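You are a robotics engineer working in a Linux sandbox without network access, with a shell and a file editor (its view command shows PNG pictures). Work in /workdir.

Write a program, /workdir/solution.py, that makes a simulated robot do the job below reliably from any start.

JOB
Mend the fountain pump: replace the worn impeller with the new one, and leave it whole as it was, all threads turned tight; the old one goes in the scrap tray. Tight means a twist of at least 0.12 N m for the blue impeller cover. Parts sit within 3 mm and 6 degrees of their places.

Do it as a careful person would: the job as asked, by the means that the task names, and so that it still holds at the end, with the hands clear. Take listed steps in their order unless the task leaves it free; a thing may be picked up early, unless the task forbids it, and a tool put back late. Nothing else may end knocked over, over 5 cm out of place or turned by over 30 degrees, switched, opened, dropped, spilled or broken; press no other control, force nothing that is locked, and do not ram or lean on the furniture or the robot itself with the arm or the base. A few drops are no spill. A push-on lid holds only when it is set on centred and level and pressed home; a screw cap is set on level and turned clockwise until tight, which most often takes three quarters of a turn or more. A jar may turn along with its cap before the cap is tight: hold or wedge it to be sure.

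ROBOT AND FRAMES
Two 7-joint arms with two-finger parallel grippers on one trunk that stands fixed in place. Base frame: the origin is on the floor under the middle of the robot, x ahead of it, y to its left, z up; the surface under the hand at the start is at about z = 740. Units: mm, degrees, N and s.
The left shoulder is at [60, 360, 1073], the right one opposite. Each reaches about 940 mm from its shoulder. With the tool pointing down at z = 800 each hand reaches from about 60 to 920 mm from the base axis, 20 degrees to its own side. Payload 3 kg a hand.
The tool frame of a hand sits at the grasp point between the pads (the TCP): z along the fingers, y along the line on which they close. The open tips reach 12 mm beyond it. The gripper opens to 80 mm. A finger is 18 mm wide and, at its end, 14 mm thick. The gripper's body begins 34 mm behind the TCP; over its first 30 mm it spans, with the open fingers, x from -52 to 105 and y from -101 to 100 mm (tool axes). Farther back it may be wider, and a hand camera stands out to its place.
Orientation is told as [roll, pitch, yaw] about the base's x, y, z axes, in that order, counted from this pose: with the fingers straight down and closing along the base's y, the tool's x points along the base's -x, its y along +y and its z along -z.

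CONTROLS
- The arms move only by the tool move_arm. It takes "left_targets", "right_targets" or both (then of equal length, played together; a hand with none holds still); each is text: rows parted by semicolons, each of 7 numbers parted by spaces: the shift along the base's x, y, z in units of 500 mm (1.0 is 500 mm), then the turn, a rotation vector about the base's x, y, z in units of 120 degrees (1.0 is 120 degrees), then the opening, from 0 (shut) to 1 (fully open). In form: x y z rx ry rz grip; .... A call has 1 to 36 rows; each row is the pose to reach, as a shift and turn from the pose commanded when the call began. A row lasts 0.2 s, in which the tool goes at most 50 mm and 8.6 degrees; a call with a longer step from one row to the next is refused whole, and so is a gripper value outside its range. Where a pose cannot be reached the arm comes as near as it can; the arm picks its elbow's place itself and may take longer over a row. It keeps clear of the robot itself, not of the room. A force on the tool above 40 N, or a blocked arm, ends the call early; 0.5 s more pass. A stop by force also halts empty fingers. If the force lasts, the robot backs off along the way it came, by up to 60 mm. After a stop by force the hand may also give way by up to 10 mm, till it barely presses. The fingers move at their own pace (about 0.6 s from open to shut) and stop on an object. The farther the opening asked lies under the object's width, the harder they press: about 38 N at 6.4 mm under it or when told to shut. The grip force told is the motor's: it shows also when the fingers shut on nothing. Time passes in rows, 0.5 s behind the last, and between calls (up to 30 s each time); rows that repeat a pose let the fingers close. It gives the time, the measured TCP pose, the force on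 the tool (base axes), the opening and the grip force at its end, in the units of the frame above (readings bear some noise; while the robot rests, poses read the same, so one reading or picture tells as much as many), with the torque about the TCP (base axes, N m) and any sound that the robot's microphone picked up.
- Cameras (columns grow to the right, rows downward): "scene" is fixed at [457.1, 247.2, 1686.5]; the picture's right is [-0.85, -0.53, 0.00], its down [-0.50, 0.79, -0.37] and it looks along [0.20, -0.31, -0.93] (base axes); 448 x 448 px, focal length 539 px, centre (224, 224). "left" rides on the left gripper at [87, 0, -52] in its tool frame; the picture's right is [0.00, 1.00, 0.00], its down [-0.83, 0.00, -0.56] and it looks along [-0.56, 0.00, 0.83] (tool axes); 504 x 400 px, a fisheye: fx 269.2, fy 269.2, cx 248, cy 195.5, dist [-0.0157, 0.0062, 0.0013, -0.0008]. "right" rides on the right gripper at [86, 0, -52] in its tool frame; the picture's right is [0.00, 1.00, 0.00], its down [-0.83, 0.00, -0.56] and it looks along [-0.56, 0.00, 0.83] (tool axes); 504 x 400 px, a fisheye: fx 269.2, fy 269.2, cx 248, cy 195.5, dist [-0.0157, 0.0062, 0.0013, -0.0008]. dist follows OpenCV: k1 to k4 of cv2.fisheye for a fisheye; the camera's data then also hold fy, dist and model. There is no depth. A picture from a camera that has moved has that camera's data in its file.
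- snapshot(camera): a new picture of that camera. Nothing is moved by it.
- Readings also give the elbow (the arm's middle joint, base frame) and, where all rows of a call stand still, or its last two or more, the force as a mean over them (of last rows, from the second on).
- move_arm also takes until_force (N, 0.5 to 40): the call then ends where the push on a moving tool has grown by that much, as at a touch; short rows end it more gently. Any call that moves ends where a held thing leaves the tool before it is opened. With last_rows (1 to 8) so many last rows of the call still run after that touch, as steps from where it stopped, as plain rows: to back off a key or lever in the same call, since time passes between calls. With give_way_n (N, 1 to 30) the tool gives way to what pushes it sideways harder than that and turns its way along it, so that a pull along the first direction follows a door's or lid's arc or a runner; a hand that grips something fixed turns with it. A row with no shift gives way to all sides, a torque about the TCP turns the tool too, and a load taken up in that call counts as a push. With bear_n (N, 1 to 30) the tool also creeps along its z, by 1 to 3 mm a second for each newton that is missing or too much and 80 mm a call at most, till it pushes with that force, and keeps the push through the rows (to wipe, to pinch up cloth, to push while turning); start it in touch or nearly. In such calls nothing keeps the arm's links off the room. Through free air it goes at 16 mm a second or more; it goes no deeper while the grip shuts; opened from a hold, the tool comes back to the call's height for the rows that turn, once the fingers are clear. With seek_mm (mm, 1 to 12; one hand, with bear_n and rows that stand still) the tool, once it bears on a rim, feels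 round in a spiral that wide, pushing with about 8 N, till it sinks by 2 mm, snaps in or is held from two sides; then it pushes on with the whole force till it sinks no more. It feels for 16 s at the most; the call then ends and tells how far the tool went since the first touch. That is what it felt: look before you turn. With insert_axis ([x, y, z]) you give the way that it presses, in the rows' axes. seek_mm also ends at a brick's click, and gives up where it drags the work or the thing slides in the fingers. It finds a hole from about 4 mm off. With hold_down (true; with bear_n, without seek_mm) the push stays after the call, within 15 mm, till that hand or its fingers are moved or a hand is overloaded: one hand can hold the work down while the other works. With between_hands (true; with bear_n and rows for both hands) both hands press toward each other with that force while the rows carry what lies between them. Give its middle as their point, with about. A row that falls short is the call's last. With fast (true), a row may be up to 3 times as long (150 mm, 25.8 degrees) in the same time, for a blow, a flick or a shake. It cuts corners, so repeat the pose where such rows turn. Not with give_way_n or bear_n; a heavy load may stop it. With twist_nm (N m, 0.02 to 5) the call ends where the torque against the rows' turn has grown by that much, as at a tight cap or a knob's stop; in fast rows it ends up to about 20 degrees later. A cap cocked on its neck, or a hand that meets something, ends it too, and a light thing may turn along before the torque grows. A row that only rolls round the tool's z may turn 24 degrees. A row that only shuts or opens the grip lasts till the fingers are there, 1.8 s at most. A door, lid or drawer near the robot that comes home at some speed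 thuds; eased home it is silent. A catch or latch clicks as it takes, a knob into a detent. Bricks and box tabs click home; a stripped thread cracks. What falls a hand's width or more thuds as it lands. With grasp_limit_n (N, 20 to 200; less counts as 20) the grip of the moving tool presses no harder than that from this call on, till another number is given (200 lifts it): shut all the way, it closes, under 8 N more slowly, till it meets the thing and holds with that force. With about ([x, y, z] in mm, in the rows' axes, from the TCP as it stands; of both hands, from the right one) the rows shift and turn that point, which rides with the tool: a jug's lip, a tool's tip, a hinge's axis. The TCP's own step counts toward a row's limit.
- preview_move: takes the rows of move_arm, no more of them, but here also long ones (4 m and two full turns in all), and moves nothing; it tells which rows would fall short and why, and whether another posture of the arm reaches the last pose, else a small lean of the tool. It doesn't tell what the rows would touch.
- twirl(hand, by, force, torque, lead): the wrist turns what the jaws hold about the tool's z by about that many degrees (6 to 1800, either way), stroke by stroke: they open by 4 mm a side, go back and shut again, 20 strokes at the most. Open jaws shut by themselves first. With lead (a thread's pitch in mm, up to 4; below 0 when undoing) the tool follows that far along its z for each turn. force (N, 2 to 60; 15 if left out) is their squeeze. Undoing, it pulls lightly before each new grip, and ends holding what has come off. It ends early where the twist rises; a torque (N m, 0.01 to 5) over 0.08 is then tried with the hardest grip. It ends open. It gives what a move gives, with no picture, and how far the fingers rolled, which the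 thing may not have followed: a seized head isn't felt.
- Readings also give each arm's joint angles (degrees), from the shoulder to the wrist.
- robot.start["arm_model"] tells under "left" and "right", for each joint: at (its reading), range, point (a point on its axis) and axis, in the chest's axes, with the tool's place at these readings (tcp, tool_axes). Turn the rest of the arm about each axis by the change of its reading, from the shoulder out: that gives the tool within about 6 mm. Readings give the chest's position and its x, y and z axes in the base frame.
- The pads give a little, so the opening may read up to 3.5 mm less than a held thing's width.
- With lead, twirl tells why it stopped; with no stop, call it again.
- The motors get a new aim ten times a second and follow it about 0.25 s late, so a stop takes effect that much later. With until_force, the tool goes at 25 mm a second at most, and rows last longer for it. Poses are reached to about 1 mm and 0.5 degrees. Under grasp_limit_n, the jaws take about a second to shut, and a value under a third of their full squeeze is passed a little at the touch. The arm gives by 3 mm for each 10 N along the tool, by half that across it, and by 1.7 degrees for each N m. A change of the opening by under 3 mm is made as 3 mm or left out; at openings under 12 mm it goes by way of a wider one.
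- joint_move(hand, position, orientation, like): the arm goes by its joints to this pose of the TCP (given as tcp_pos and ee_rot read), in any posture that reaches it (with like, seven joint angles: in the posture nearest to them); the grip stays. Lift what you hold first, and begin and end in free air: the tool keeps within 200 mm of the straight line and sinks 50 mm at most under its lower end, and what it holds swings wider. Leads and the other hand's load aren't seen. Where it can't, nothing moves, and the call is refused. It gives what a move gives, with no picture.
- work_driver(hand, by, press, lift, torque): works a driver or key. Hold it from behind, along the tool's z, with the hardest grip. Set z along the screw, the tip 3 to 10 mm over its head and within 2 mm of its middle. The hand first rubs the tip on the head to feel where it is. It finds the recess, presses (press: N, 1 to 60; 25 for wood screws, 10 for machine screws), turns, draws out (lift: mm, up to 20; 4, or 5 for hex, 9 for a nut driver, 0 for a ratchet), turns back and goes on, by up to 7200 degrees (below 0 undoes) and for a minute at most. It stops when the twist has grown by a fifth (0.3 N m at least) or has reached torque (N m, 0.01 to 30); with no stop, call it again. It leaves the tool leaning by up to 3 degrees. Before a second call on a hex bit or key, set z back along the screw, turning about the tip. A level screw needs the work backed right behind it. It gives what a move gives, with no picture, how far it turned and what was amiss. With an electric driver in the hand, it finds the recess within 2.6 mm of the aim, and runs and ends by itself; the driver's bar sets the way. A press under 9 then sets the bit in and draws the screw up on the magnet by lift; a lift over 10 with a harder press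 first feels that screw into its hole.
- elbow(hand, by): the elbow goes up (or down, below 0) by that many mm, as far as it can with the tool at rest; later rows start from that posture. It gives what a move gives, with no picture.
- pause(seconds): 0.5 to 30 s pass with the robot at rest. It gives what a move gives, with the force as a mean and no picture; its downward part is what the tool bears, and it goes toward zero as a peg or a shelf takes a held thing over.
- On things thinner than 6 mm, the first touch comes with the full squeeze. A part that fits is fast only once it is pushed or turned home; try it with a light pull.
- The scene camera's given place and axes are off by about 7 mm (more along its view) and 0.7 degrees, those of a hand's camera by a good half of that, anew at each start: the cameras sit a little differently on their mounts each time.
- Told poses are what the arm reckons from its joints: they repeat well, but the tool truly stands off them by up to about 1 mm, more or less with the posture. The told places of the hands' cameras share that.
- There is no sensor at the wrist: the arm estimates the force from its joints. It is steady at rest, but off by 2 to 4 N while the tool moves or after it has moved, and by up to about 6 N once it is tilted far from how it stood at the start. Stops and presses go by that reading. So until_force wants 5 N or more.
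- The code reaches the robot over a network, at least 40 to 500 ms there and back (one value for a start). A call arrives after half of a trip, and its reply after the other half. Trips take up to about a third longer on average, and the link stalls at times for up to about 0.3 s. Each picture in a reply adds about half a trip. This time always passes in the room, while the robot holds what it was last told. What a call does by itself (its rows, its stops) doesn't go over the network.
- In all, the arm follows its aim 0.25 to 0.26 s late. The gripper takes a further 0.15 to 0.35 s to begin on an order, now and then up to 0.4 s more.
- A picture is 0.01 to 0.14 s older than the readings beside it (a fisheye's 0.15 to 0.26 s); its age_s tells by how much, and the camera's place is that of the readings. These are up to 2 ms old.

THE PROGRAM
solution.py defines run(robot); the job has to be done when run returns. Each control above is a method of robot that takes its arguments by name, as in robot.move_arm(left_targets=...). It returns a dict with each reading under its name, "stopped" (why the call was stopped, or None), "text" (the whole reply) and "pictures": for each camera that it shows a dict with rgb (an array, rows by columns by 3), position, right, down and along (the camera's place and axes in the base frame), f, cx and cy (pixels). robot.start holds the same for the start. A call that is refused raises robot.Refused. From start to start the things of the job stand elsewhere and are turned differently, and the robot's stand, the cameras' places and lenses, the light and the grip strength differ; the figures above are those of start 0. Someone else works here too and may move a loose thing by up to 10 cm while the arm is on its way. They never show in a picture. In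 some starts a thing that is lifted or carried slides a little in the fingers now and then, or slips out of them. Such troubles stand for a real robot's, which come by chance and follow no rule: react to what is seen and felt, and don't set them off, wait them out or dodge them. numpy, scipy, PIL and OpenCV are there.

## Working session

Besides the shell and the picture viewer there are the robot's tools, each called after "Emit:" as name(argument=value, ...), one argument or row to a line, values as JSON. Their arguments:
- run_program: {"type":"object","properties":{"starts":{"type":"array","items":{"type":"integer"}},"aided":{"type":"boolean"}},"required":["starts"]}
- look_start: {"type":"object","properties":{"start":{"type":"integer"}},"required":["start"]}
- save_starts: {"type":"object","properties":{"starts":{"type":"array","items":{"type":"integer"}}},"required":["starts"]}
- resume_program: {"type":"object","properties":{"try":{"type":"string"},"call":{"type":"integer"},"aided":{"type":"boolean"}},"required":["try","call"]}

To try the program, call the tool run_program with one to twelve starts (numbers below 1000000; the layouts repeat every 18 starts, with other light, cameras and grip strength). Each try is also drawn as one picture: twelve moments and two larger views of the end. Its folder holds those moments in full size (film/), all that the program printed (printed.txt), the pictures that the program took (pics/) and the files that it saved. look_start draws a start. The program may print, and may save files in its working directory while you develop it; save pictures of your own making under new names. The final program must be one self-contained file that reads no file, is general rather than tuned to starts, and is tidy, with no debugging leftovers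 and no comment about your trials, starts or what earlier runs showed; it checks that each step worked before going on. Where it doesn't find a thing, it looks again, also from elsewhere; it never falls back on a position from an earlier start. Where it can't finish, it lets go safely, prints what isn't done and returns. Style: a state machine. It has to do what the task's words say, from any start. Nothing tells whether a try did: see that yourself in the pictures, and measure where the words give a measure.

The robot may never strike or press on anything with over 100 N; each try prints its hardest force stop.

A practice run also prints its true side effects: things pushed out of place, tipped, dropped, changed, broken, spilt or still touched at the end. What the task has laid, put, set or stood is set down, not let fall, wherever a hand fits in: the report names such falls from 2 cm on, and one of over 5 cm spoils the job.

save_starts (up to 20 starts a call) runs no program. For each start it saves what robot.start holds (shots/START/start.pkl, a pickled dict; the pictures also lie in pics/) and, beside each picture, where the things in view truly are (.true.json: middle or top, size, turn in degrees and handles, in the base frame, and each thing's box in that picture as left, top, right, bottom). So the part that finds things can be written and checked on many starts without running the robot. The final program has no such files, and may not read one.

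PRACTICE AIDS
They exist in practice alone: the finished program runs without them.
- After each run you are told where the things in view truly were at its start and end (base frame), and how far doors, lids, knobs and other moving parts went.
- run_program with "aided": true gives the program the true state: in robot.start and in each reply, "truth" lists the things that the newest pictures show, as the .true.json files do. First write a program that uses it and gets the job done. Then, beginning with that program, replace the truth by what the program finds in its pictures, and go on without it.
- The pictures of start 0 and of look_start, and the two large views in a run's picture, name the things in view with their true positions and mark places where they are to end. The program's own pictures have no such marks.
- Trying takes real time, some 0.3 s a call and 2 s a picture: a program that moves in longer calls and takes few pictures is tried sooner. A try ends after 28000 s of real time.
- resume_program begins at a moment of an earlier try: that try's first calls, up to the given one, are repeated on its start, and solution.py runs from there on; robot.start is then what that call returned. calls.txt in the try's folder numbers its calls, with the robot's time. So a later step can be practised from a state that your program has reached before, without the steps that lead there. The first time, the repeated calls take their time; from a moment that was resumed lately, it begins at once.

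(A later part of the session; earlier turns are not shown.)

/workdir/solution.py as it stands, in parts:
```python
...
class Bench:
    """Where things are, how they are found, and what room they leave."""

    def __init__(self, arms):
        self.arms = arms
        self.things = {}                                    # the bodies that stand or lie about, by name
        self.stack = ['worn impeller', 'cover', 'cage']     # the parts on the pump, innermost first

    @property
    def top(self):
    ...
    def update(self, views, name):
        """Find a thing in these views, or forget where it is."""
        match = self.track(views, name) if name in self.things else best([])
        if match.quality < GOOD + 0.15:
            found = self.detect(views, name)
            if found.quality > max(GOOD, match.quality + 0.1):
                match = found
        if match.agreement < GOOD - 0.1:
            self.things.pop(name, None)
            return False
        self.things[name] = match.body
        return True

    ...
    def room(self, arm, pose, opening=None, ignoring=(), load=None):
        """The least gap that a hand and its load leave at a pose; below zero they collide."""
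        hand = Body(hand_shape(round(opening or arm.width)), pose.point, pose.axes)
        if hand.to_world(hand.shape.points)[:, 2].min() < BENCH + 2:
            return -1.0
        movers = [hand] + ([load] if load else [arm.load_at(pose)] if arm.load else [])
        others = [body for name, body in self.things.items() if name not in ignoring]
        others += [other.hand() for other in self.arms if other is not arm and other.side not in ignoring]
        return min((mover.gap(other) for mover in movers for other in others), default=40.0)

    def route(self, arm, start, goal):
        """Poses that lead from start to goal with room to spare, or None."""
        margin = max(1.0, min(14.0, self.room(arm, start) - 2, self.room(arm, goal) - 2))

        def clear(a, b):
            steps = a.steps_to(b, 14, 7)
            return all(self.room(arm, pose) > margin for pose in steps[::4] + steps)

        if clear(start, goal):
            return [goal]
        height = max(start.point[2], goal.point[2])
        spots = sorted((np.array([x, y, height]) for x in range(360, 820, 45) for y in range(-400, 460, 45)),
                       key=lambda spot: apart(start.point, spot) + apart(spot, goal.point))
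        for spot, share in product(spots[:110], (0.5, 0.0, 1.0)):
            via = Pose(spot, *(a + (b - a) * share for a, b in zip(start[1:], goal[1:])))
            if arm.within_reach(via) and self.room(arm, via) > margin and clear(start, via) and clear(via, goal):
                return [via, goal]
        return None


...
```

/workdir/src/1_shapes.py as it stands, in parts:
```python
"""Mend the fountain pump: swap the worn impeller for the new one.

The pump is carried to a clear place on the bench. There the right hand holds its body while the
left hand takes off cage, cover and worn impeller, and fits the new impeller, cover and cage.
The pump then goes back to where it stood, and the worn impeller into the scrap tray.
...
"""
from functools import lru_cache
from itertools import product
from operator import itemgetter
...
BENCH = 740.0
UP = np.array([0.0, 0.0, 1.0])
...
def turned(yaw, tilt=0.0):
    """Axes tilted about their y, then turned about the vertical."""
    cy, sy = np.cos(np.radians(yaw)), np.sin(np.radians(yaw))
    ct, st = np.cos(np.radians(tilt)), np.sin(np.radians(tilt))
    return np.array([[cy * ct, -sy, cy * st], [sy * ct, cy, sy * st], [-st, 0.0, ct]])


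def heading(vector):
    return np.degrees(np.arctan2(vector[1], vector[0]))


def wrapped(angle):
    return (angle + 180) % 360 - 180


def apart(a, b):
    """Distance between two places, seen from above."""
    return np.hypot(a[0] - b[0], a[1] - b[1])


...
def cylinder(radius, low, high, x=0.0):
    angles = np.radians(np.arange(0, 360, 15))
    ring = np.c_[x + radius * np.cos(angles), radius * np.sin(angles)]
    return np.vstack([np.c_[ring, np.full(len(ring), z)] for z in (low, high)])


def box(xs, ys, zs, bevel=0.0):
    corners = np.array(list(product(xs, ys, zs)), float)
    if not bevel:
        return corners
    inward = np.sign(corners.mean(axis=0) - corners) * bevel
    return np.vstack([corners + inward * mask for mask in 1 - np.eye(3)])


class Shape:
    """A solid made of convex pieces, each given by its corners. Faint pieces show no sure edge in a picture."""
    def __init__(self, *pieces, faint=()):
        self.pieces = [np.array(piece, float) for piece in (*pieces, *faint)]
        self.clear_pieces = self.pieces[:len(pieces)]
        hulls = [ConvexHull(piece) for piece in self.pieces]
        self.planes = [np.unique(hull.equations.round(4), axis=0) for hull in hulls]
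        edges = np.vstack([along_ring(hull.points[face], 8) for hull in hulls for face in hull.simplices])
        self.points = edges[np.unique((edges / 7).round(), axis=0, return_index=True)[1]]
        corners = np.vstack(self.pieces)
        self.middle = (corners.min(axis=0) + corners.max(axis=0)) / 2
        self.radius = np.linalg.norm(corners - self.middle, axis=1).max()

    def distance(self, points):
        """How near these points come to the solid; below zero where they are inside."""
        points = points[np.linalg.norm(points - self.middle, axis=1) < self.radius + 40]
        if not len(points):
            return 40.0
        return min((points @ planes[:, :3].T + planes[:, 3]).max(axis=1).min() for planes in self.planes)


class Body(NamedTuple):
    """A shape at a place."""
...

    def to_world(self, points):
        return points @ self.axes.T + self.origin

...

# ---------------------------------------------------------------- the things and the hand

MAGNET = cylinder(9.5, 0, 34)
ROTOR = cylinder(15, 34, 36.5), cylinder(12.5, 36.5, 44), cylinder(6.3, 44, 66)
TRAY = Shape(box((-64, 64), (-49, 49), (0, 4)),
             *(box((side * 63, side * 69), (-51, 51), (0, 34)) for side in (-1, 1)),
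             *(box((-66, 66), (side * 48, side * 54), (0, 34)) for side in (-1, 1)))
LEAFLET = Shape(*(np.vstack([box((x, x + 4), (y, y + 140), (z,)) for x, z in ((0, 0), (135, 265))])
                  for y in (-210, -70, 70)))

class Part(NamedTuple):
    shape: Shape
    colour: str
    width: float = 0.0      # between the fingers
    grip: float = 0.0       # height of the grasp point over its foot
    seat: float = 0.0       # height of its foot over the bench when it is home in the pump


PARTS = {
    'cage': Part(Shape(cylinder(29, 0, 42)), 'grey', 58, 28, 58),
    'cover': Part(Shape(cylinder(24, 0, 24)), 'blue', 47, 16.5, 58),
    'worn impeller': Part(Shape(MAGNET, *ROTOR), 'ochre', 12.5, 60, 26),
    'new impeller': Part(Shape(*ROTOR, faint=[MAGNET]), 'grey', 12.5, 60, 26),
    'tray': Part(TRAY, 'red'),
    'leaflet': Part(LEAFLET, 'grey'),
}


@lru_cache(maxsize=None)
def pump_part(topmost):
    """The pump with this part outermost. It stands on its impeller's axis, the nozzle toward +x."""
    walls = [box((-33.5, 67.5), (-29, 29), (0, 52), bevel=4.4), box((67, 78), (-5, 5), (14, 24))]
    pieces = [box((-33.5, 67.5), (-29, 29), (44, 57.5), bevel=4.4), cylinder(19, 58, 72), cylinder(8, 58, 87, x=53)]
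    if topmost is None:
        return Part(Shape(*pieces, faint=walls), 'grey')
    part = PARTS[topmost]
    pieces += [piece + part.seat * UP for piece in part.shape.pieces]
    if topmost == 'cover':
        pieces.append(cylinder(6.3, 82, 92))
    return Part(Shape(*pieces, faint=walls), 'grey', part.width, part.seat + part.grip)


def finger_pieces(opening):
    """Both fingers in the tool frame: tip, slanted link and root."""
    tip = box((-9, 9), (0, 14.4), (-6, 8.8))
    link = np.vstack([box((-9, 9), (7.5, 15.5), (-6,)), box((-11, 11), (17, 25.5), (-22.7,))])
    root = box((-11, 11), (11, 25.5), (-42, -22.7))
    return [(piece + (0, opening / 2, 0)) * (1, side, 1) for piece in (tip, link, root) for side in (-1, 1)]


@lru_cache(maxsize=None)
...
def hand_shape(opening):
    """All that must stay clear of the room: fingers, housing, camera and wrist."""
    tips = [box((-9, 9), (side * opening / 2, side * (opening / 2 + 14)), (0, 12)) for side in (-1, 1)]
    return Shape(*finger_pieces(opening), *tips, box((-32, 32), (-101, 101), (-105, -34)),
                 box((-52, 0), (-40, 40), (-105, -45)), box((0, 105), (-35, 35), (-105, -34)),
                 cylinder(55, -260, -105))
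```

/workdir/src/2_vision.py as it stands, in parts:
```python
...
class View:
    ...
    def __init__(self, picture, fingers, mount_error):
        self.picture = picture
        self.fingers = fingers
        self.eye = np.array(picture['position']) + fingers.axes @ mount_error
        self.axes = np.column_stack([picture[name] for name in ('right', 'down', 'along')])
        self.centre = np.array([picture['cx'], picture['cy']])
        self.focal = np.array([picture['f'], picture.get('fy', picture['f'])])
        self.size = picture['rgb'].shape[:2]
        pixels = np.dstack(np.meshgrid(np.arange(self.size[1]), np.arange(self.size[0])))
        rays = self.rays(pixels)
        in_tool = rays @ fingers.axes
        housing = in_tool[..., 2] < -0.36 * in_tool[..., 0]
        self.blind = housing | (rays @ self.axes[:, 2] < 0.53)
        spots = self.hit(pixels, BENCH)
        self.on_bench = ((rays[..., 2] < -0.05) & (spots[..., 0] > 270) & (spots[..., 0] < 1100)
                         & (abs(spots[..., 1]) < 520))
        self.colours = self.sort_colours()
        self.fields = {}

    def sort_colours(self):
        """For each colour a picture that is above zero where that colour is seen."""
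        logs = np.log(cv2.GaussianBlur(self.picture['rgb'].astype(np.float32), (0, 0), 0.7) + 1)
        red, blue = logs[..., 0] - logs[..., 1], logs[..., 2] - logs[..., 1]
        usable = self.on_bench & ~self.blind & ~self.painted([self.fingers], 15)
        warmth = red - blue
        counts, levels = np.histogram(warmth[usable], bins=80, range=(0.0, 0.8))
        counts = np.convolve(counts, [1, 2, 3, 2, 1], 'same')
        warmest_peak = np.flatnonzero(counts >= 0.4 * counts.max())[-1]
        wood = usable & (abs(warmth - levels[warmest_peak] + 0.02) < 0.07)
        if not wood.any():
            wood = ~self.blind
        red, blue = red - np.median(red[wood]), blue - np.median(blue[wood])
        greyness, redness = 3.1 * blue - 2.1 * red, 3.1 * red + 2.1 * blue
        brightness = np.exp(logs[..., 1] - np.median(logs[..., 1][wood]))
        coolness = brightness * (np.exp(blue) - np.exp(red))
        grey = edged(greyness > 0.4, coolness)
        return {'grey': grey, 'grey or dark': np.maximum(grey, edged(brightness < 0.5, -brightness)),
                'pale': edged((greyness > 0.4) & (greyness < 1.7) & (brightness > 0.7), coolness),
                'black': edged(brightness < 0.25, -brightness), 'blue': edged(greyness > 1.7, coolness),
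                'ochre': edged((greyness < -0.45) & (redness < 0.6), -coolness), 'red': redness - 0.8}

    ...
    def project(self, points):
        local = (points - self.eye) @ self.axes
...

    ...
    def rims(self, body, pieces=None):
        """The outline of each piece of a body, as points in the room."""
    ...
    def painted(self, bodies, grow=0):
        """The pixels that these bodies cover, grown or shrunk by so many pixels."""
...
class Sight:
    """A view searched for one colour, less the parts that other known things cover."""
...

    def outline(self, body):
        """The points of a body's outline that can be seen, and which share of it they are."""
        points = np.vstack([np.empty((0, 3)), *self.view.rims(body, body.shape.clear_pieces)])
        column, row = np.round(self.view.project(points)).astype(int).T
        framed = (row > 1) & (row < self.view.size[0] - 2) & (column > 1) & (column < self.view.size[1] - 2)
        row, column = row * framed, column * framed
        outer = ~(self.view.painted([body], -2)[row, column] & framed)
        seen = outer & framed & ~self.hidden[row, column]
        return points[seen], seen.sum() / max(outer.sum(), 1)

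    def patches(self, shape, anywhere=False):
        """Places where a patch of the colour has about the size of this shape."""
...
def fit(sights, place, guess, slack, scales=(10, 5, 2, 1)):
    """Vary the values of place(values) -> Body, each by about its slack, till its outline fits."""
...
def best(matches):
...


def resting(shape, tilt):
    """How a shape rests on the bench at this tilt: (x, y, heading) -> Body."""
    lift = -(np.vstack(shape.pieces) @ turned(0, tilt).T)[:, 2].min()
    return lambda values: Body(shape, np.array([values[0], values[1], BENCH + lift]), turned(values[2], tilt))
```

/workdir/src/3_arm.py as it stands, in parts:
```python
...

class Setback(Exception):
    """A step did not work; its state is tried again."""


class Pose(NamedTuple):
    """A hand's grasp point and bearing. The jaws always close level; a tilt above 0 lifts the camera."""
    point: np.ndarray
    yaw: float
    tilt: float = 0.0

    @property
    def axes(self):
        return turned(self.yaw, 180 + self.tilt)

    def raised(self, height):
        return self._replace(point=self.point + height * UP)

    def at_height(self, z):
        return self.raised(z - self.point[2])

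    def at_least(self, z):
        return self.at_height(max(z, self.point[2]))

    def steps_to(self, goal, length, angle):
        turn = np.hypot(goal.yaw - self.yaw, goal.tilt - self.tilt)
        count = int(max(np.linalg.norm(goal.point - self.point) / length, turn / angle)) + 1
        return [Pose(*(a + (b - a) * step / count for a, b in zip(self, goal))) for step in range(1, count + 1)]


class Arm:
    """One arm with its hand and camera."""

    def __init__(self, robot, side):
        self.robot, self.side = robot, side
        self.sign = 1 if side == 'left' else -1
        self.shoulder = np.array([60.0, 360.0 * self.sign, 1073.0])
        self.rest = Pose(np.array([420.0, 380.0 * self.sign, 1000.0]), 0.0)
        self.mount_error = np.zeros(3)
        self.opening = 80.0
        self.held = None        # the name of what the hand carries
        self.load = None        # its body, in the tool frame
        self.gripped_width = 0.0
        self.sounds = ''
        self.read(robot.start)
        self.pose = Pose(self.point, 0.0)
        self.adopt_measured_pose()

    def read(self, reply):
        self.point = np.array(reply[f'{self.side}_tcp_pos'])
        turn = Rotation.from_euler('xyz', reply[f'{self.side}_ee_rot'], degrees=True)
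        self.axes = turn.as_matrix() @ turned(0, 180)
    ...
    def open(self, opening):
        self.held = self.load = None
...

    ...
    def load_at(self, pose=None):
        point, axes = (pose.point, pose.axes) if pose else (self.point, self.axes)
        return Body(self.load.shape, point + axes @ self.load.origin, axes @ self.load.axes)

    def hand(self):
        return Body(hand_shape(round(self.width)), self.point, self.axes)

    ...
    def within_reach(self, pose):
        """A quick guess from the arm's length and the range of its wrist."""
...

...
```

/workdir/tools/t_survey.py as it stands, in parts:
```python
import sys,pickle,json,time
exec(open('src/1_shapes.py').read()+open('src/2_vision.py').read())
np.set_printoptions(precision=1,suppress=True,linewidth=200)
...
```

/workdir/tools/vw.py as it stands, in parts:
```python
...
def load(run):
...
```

```bash
cd /workdir && python3 - <<'E'
import re
p='src/1_shapes.py'; s=open(p).read()
s=s.replace('''from functools import lru_cache
''','''from collections import Counter
from functools import lru_cache
''')
s=s.replace('''        corners = np.vstack(self.pieces)
        self.middle = (corners.min(axis=0) + corners.max(axis=0)) / 2
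        self.radius = np.linalg.norm(corners - self.middle, axis=1).max()
''','''        self.corners = np.vstack(self.pieces)
        self.middle = (self.corners.min(axis=0) + self.corners.max(axis=0)) / 2
        self.radius = np.linalg.norm(self.corners - self.middle, axis=1).max()
''')
a=s.index('    def to_world(self, points):'); b=s.index('# ---------------------------------------------------------------- the things and the hand')
s=s[:a]+'''    @property
    def middle(self):
        return self.to_world(self.shape.middle)

    @property
    def lowest(self):
        return self.to_world(self.shape.corners)[:, 2].min()

    @property
    def tilt(self):
        return np.degrees(np.arccos(np.clip(self.axes[2, 2], -1, 1)))

    @property
    def leans(self):
        return 8 < self.tilt < 172

    @property
    def yaw(self):
        """Which way it leans, or else how it is turned about the vertical."""
        return heading(self.axes[:, 2]) if self.leans else wrapped(heading(self.axes[:, 1]) - 90)

    def to_world(self, points):
        return points @ self.axes.T + self.origin

    def to_local(self, points):
        return (points - self.origin) @ self.axes

    def reversed(self):
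        """The same body with top and foot changed over."""
        return Body(self.shape, self.to_world(2 * self.shape.middle), self.axes @ turned(0, 180))

    def seen_from(self, hand):
        """This body in the tool frame of a hand."""
        return Body(self.shape, (self.origin - hand.point) @ hand.axes, hand.axes.T @ self.axes)

    def carried_by(self, hand):
        """This body, given in the tool frame of a hand, in the room."""
        return Body(self.shape, hand.point + hand.axes @ self.origin, hand.axes @ self.axes)

    def is_over(self, other, margin):
        """Whether, seen from above, its middle lies within the other's bounds grown by a margin."""
        half = other.shape.corners.max(axis=0) - other.shape.middle
        return (abs(other.to_local(self.middle) - other.shape.middle) < half + margin)[:2].all()

    def gap(self, other):
        """Free space between two bodies, told up to 40 mm."""
        if np.linalg.norm(self.middle - other.middle) > self.shape.radius + other.shape.radius + 40:
            return 40.0
        return min(40.0, self.shape.distance(self.to_local(other.to_world(other.shape.points))),
                   other.shape.distance(other.to_local(self.to_world(self.shape.points))))


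def resting(shape, x, y, yaw, tilt=0.0):
    """A shape that rests on the bench."""
    axes = turned(yaw, tilt)
    return Body(shape, np.array([x, y, BENCH - (shape.corners @ axes[2]).min()]), axes)


'''+s[b:]
a=s.index('class Part(NamedTuple)'); b=s.index('def finger_pieces')
s=s[:a]+'''class Part(NamedTuple):
    shape: Shape
    colour: str
    width: float = 0.0      # between the fingers
    grip: float = 0.0       # height of the grasp point over its foot
    seat: float = 0.0       # height of its foot over the bench when it is home in the pump
    rests: tuple = (0,)     # the tilts at which it can rest on the bench

    @property
    def is_cup(self):
        return 180 in self.rests

    def settled(self, body):
        """How a body of this part comes to rest on the bench."""
        tilt = min(self.rests, key=lambda rest: abs(rest - body.tilt))
        return resting(self.shape, *body.origin[:2], body.yaw, tilt)


PARTS = {
    'cage': Part(Shape(cylinder(29, 0, 42)), 'grey', 58, 28, 58, (0, 90, 180)),
    'cover': Part(Shape(cylinder(24, 0, 24)), 'blue', 47, 16.5, 58, (0, 90, 180)),
    'worn impeller': Part(Shape(MAGNET, *ROTOR), 'ochre', 12.5, 60, 26, (0, 81)),
    'new impeller': Part(Shape(MAGNET, *ROTOR), 'grey or dark', 12.5, 60, 26, (0, 81)),
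    'tray': Part(TRAY, 'red'),
    'leaflet': Part(LEAFLET, 'grey'),
}


@lru_cache(maxsize=None)
def pump_part(topmost):
    """The pump with this part outermost. It stands on its impeller's axis, the nozzle toward +x."""
    pieces = [box((-33.5, 67.5), (-29, 29), (0, 57.5), bevel=4.4), box((67, 78), (-5, 5), (14, 24)),
              cylinder(19, 58, 72), cylinder(8, 58, 87, x=53)]
    if topmost is None:
        return Part(Shape(*pieces), 'grey or dark')
    part = PARTS[topmost]
    pieces += [piece + part.seat * UP for piece in part.shape.pieces]
    if topmost == 'cover':
        pieces.append(cylinder(6.3, 82, 92))
    return Part(Shape(*pieces), 'grey or dark', part.width, part.seat + part.grip)


'''+s[b:]
s=s.rstrip('\n')+'''


def hand_at(pose, opening):
    return Body(hand_shape(round(opening)), pose.point, pose.axes)
'''
open(p,'w').write(s)

p='src/2_vision.py'; s=open(p).read()
a=s.index('\n\ndef resting(shape, tilt)'); s=s[:a]
s=s.replace('''        self.colours = self.sort_colours()
''','''        self.smooth = cv2.GaussianBlur(picture['rgb'].astype(np.float32), (0, 0), 0.7)
        self.colours = self.sort_colours()
''').replace("logs = np.log(cv2.GaussianBlur(self.picture['rgb'].astype(np.float32), (0, 0), 0.7) + 1)","logs = np.log(self.smooth + 1)")
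s=s.replace('''    def outline(self, body):
        """The points of a body's outline that can be seen, and which share of it they are."""
        points = np.vstack([np.empty((0, 3)), *self.view.rims(body, body.shape.clear_pieces)])
        column, row = np.round(self.view.project(points)).astype(int).T
        framed = (row > 1) & (row < self.view.size[0] - 2) & (column > 1) & (column < self.view.size[1] - 2)
        row, column = row * framed, column * framed
        outer = ~(self.view.painted([body], -2)[row, column] & framed)
        seen = outer & framed & ~self.hidden[row, column]
        return points[seen], seen.sum() / max(outer.sum(), 1)
''','''    def pixels(self, points):
        """Where these points are in the picture, and which of them can be seen."""
        column, row = np.round(self.view.project(points)).astype(int).T
        framed = (row > 1) & (row < self.view.size[0] - 2) & (column > 1) & (column < self.view.size[1] - 2)
        pixels = row * framed, column * framed
        return pixels, framed & ~self.hidden[pixels]

    def outline(self, body):
        """The points of a body's outline that can be seen, and which share of it they are."""
        points = np.vstack([np.empty((0, 3)), *self.view.rims(body, body.shape.clear_pieces)])
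        pixels, seen = self.pixels(points)
        outer = ~self.view.painted([body], -2)[pixels]
        return points[seen & outer], (seen & outer).sum() / max(outer.sum(), 1)

    def shading(self, body, height):
        """How bright the inside of a cup's end is against its rim; None where that end can't be seen."""
        ray = self.view.eye - body.to_world(height * UP)
        if np.sign(height - body.shape.middle[2]) * body.axes[:, 2] @ ray < 0.3 * np.linalg.norm(ray):
            return None
        levels = []
        for share, rank in ((0.62, 25), (0.92, 60)):
            pixels, seen = self.pixels(body.to_world(cylinder(share * body.shape.corners[:, 0].max(), height, height)))
            if seen.mean() < 0.6:
                return None
            levels.append(np.percentile(self.view.smooth[pixels].sum(axis=1)[seen], rank))
        return levels[0] / (levels[1] + 1)
''')
s+='''

def crossing(views, spots):
    """Where the lines of sight from two views to two spots pass closest, and by how much they miss."""
    rays = [spot - view.eye for view, spot in zip(views, spots)]
    lengths = np.linalg.lstsq(np.c_[rays[0], -rays[1]], views[1].eye - views[0].eye, rcond=None)[0]
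    first, second = (view.eye + length * ray for view, length, ray in zip(views, lengths, rays))
    return (first + second) / 2, np.linalg.norm(first - second)
'''
open(p,'w').write(s)

p='src/3_arm.py'; s=open(p).read()
s=s.replace('''class Setback(Exception):
    """A step did not work; its state is tried again."""
''','''class Setback(Exception):
    """A step did not work. Its state is tried again, unless another one is named."""

    def __init__(self, reason, go_back_to=None):
        super().__init__(reason)
        self.go_back_to = go_back_to
''')
s=s.replace('''        point, axes = (pose.point, pose.axes) if pose else (self.point, self.axes)
        return Body(self.load.shape, point + axes @ self.load.origin, axes @ self.load.axes)
''','''        return self.load.carried_by(pose or self)
''').replace("return Body(hand_shape(round(self.width)), self.point, self.axes)","return hand_at(self, self.width)")
open(p,'w').write(s)
E
cat > src/4_bench.py <<'E'


# ---------------------------------------------------------------- what is on the bench

GOOD = 0.45             # least quality of a match that is believed
HOLLOW = 0.7            # the open end of cage or cover is darker inside than this share of its rim
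THINGS = 'leaflet', 'pump', 'tray', 'cover', 'cage', 'worn impeller', 'new impeller'
CAGE_TOP = Shape(cylinder(29, 38, 42), faint=[cylinder(29, 0, 39)])
STEM = Shape(cylinder(6.3, 52, 66), faint=[cylinder(15, 34, 46), cylinder(6.3, 44, 54)])
SEATED_MARKS = {        # what shows of each part when it is outermost on the pump; None is the empty well
    'cage': (CAGE_TOP, 'pale'),
    'cover': (PARTS['cover'].shape, 'blue'),
    'worn impeller': (STEM, 'ochre'),
    'new impeller': (STEM, 'pale'),
    None: (Shape(cylinder(16.7, 71.9, 72)), 'black'),
}
ALOFT_MARKS = {         # what shows of each part when it lies on the pump or leans on something
    'cage': (CAGE_TOP, 'pale'),
    'cover': (PARTS['cover'].shape, 'blue'),
    'worn impeller': (PARTS['worn impeller'].shape, 'ochre'),
    'new impeller': (Shape(*ROTOR, faint=[MAGNET]), 'pale'),
}


class Bench:
    """Where things are, how they are found, and what room they leave."""

    def __init__(self, arms):
        self.arms = arms
        self.things = {}                                    # the bodies that stand or lie about, by name
        self.stack = ['worn impeller', 'cover', 'cage']     # the parts on the pump, innermost first
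        self.lost_at = None                                 # where something last went astray

    @property
    def top(self):
        return self.stack[-1] if self.stack else None

    def part(self, name):
        return pump_part(self.top) if name == 'pump' else PARTS[name]

    def restack(self, stack):
        self.stack = stack
        self.things['pump'] = self.things['pump']._replace(shape=self.part('pump').shape)

    def forget(self, name):
        if name in self.things:
            self.lost_at = self.things.pop(name).middle

    def missing(self):
        known = [*self.things, *self.stack, *(arm.held for arm in self.arms)]
        return [name for name in THINGS if name not in known]

    def loose_parts(self):
        return [name for name in self.things if name in ALOFT_MARKS]

    def is_aloft(self, name):
        """Whether a thing lies on another or leans on it."""
        body = self.things[name]
        return body.lowest > BENCH + 9 or abs(body.tilt - self.part(name).settled(body).tilt) > 10

    def is_in_tray(self, name):
        return name in self.things and 'tray' in self.things and self.things[name].is_over(self.things['tray'], -9)

    # Finding things

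    def sights(self, views, name, colour=None):
        """The views, with all else covered that may show this colour."""
        colour = colour or self.part(name).colour
        others = {other: body for other, body in self.things.items() if other != name}
        if colour == 'pale':
            others.pop('pump', None)
        if colour in ('grey', 'grey or dark', 'pale'):
            alike, hands = list(others.values()), [arm.hand() for arm in self.arms]
        else:
            alike, hands = [body for other, body in others.items() if other == 'leaflet'], []
        return [Sight(view, colour, [view.fingers, *alike, *(h for h in hands if apart(h.origin, view.eye) > 110)])
                for view in views]

    def track(self, views, name):
        """Fit a thing where it is believed to rest."""
        body = self.part(name).settled(self.things[name])
        return fit(self.sights(views, name), lambda values: resting(body.shape, *values, body.tilt),
                   (*body.origin[:2], body.yaw), (20, 20, 20))

    def detect(self, views, name):
        """The best fit of a thing anywhere on the bench, in any way that it can rest."""
        part, sights = self.part(name), self.sights(views, name)
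        large = name == 'leaflet'
        scales = (60, 30, 15, 5, 2) if large else (10, 5, 2, 1)
        spots = [spot for sight in sights for spot in sight.patches(part.shape, anywhere=large)]
        matches = []
        for spot, tilt in product(spots, part.rests[:2]):
            for yaw in range(0, 360, 60) if tilt or name in ('pump', 'tray') else (0,):
                start = spot - turned(yaw, tilt) @ part.shape.middle * (not large)
                match = fit(sights, lambda values: resting(part.shape, *values, tilt),
                            (*start[:2], yaw), (100, 100, 200), scales)
                if name == 'pump' or 'pump' not in self.things or match.body.gap(self.things['pump']) > -7:
                    matches.append(match._replace(agreement=match.agreement - 0.05 * (tilt > 0)))
        return best(matches)

    def detect_aloft(self, views, name):
        """The best fit of a part at any height and in any attitude, wherever two views agree on a patch."""
        shape, colour = ALOFT_MARKS[name]
        sights, centre = self.sights(views, name, colour), np.vstack(shape.clear_pieces).mean(axis=0)

        def place(values):
            axes = turned(*values[3:])
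            return Body(shape, values[:3] - axes @ centre, axes)

        crossings = [crossing(views, spots) for spots in product(*(sight.patches(shape) for sight in sights))]
        seeds = [point for point, miss in crossings if miss < 14 and 0 < point[2] - BENCH < 135]
        match = best(fit(sights, place, (*seed, yaw, tilt), (30, 30, 30, 100, 60))
                     for seed, yaw, tilt in product(seeds, range(0, 360, 90), (20, 75)))
        if match.body:
            body = match.body._replace(shape=PARTS[name].shape)
            return match._replace(body=body, agreement=match.agreement - 0.12)
        return match

    def update(self, views, name):
        """Find a thing in these views, or forget where it is."""
        match = self.track(views, name) if name in self.things else best([])
        searches = [self.detect]
        if name in ALOFT_MARKS and len(views) == 2 and self.lost_at is not None:
            searches.append(self.detect_aloft)
        for search in searches:
            if match.quality < GOOD + 0.15:
                found = search(views, name)
                if found.quality > max(GOOD, match.quality + 0.1 * (name in self.things)):
                    match = found
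        if match.agreement < GOOD - 0.1:
            self.forget(name)
            return False
        self.things[name] = self.right_way_round(views, match.body) if self.part(name).is_cup else match.body
        return True

    @staticmethod
    def right_way_round(views, body):
        """Cage and cover have the same outline either way up: the open end, dark inside, is the foot."""
        for view, top in product(views[::-1], (True, False)):
            shading = Sight(view, 'grey', [view.fingers]).shading(body, 2 * body.shape.middle[2] * top)
            if shading is not None:
                return body.reversed() if (shading < HOLLOW) == top else body
        return body

    def seen_on_pump(self, views, name):
        """Where the pump's foot would be if this part were home on top of it; None if it isn't there."""
        (shape, colour), believed = SEATED_MARKS[name], self.things['pump'].origin
        seat = PARTS[name].seat * UP if name else 0
        match = fit(self.sights(views, 'pump', colour), lambda foot: Body(shape, foot + seat, np.eye(3)),
                    believed, (8, 8, 4))
        near = apart(match.values, believed) < 12 and abs(match.values[2] - BENCH) < 9
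        return match.values if near and match.quality > 0.58 else None

    def take_stock(self, views, also=()):
        """Look for all that is missing, and afresh for some more; a part may have fallen back into its place."""
        missing = self.missing()
        for name in (*missing, *also):
            dropped = name in missing and name in SEATED_MARKS and self.lost_at is not None
            if dropped and 'pump' in self.things and self.seen_on_pump(views, name) is not None:
                self.restack(self.stack + [name])
            else:
                self.update(views, name)

    # Room to move

    def room(self, arm, pose, opening=None, ignoring=(), load=None):
        """The least gap that a hand and its load leave at a pose; below zero they collide."""
        hand = hand_at(pose, opening or arm.width)
        if hand.lowest < BENCH + 2:
            return -1.0
        movers = [hand] + ([load] if load else [arm.load_at(pose)] if arm.load else [])
        others = [body for name, body in self.things.items() if name not in ignoring]
        others += [other.hand() for other in self.arms if other is not arm and other.side not in ignoring]
        return min((mover.gap(other) for mover in movers for other in others), default=40.0)

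    def route(self, arm, start, goal):
        """Poses that lead from start to goal with room to spare, or None."""
        margin = max(1.0, min(14.0, self.room(arm, start) - 2, self.room(arm, goal) - 2))

        def clear(a, b):
            steps = a.steps_to(b, 14, 7)
            return all(self.room(arm, pose) > margin for pose in steps[::4] + steps)

        if clear(start, goal):
            return [goal]
        height = max(start.point[2], goal.point[2])
        spots = sorted((np.array([x, y, height]) for x in range(360, 820, 45) for y in range(-400, 460, 45)),
                       key=lambda spot: apart(start.point, spot) + apart(spot, goal.point))
        for spot, share in product(spots[:110], (0.5, 0.0, 1.0)):
            via = Pose(spot, *(a + (b - a) * share for a, b in zip(start[1:], goal[1:])))
            if arm.within_reach(via) and self.room(arm, via) > margin and clear(start, via) and clear(via, goal):
                return [via, goal]
        return None
E
```

```text
(no output)
```

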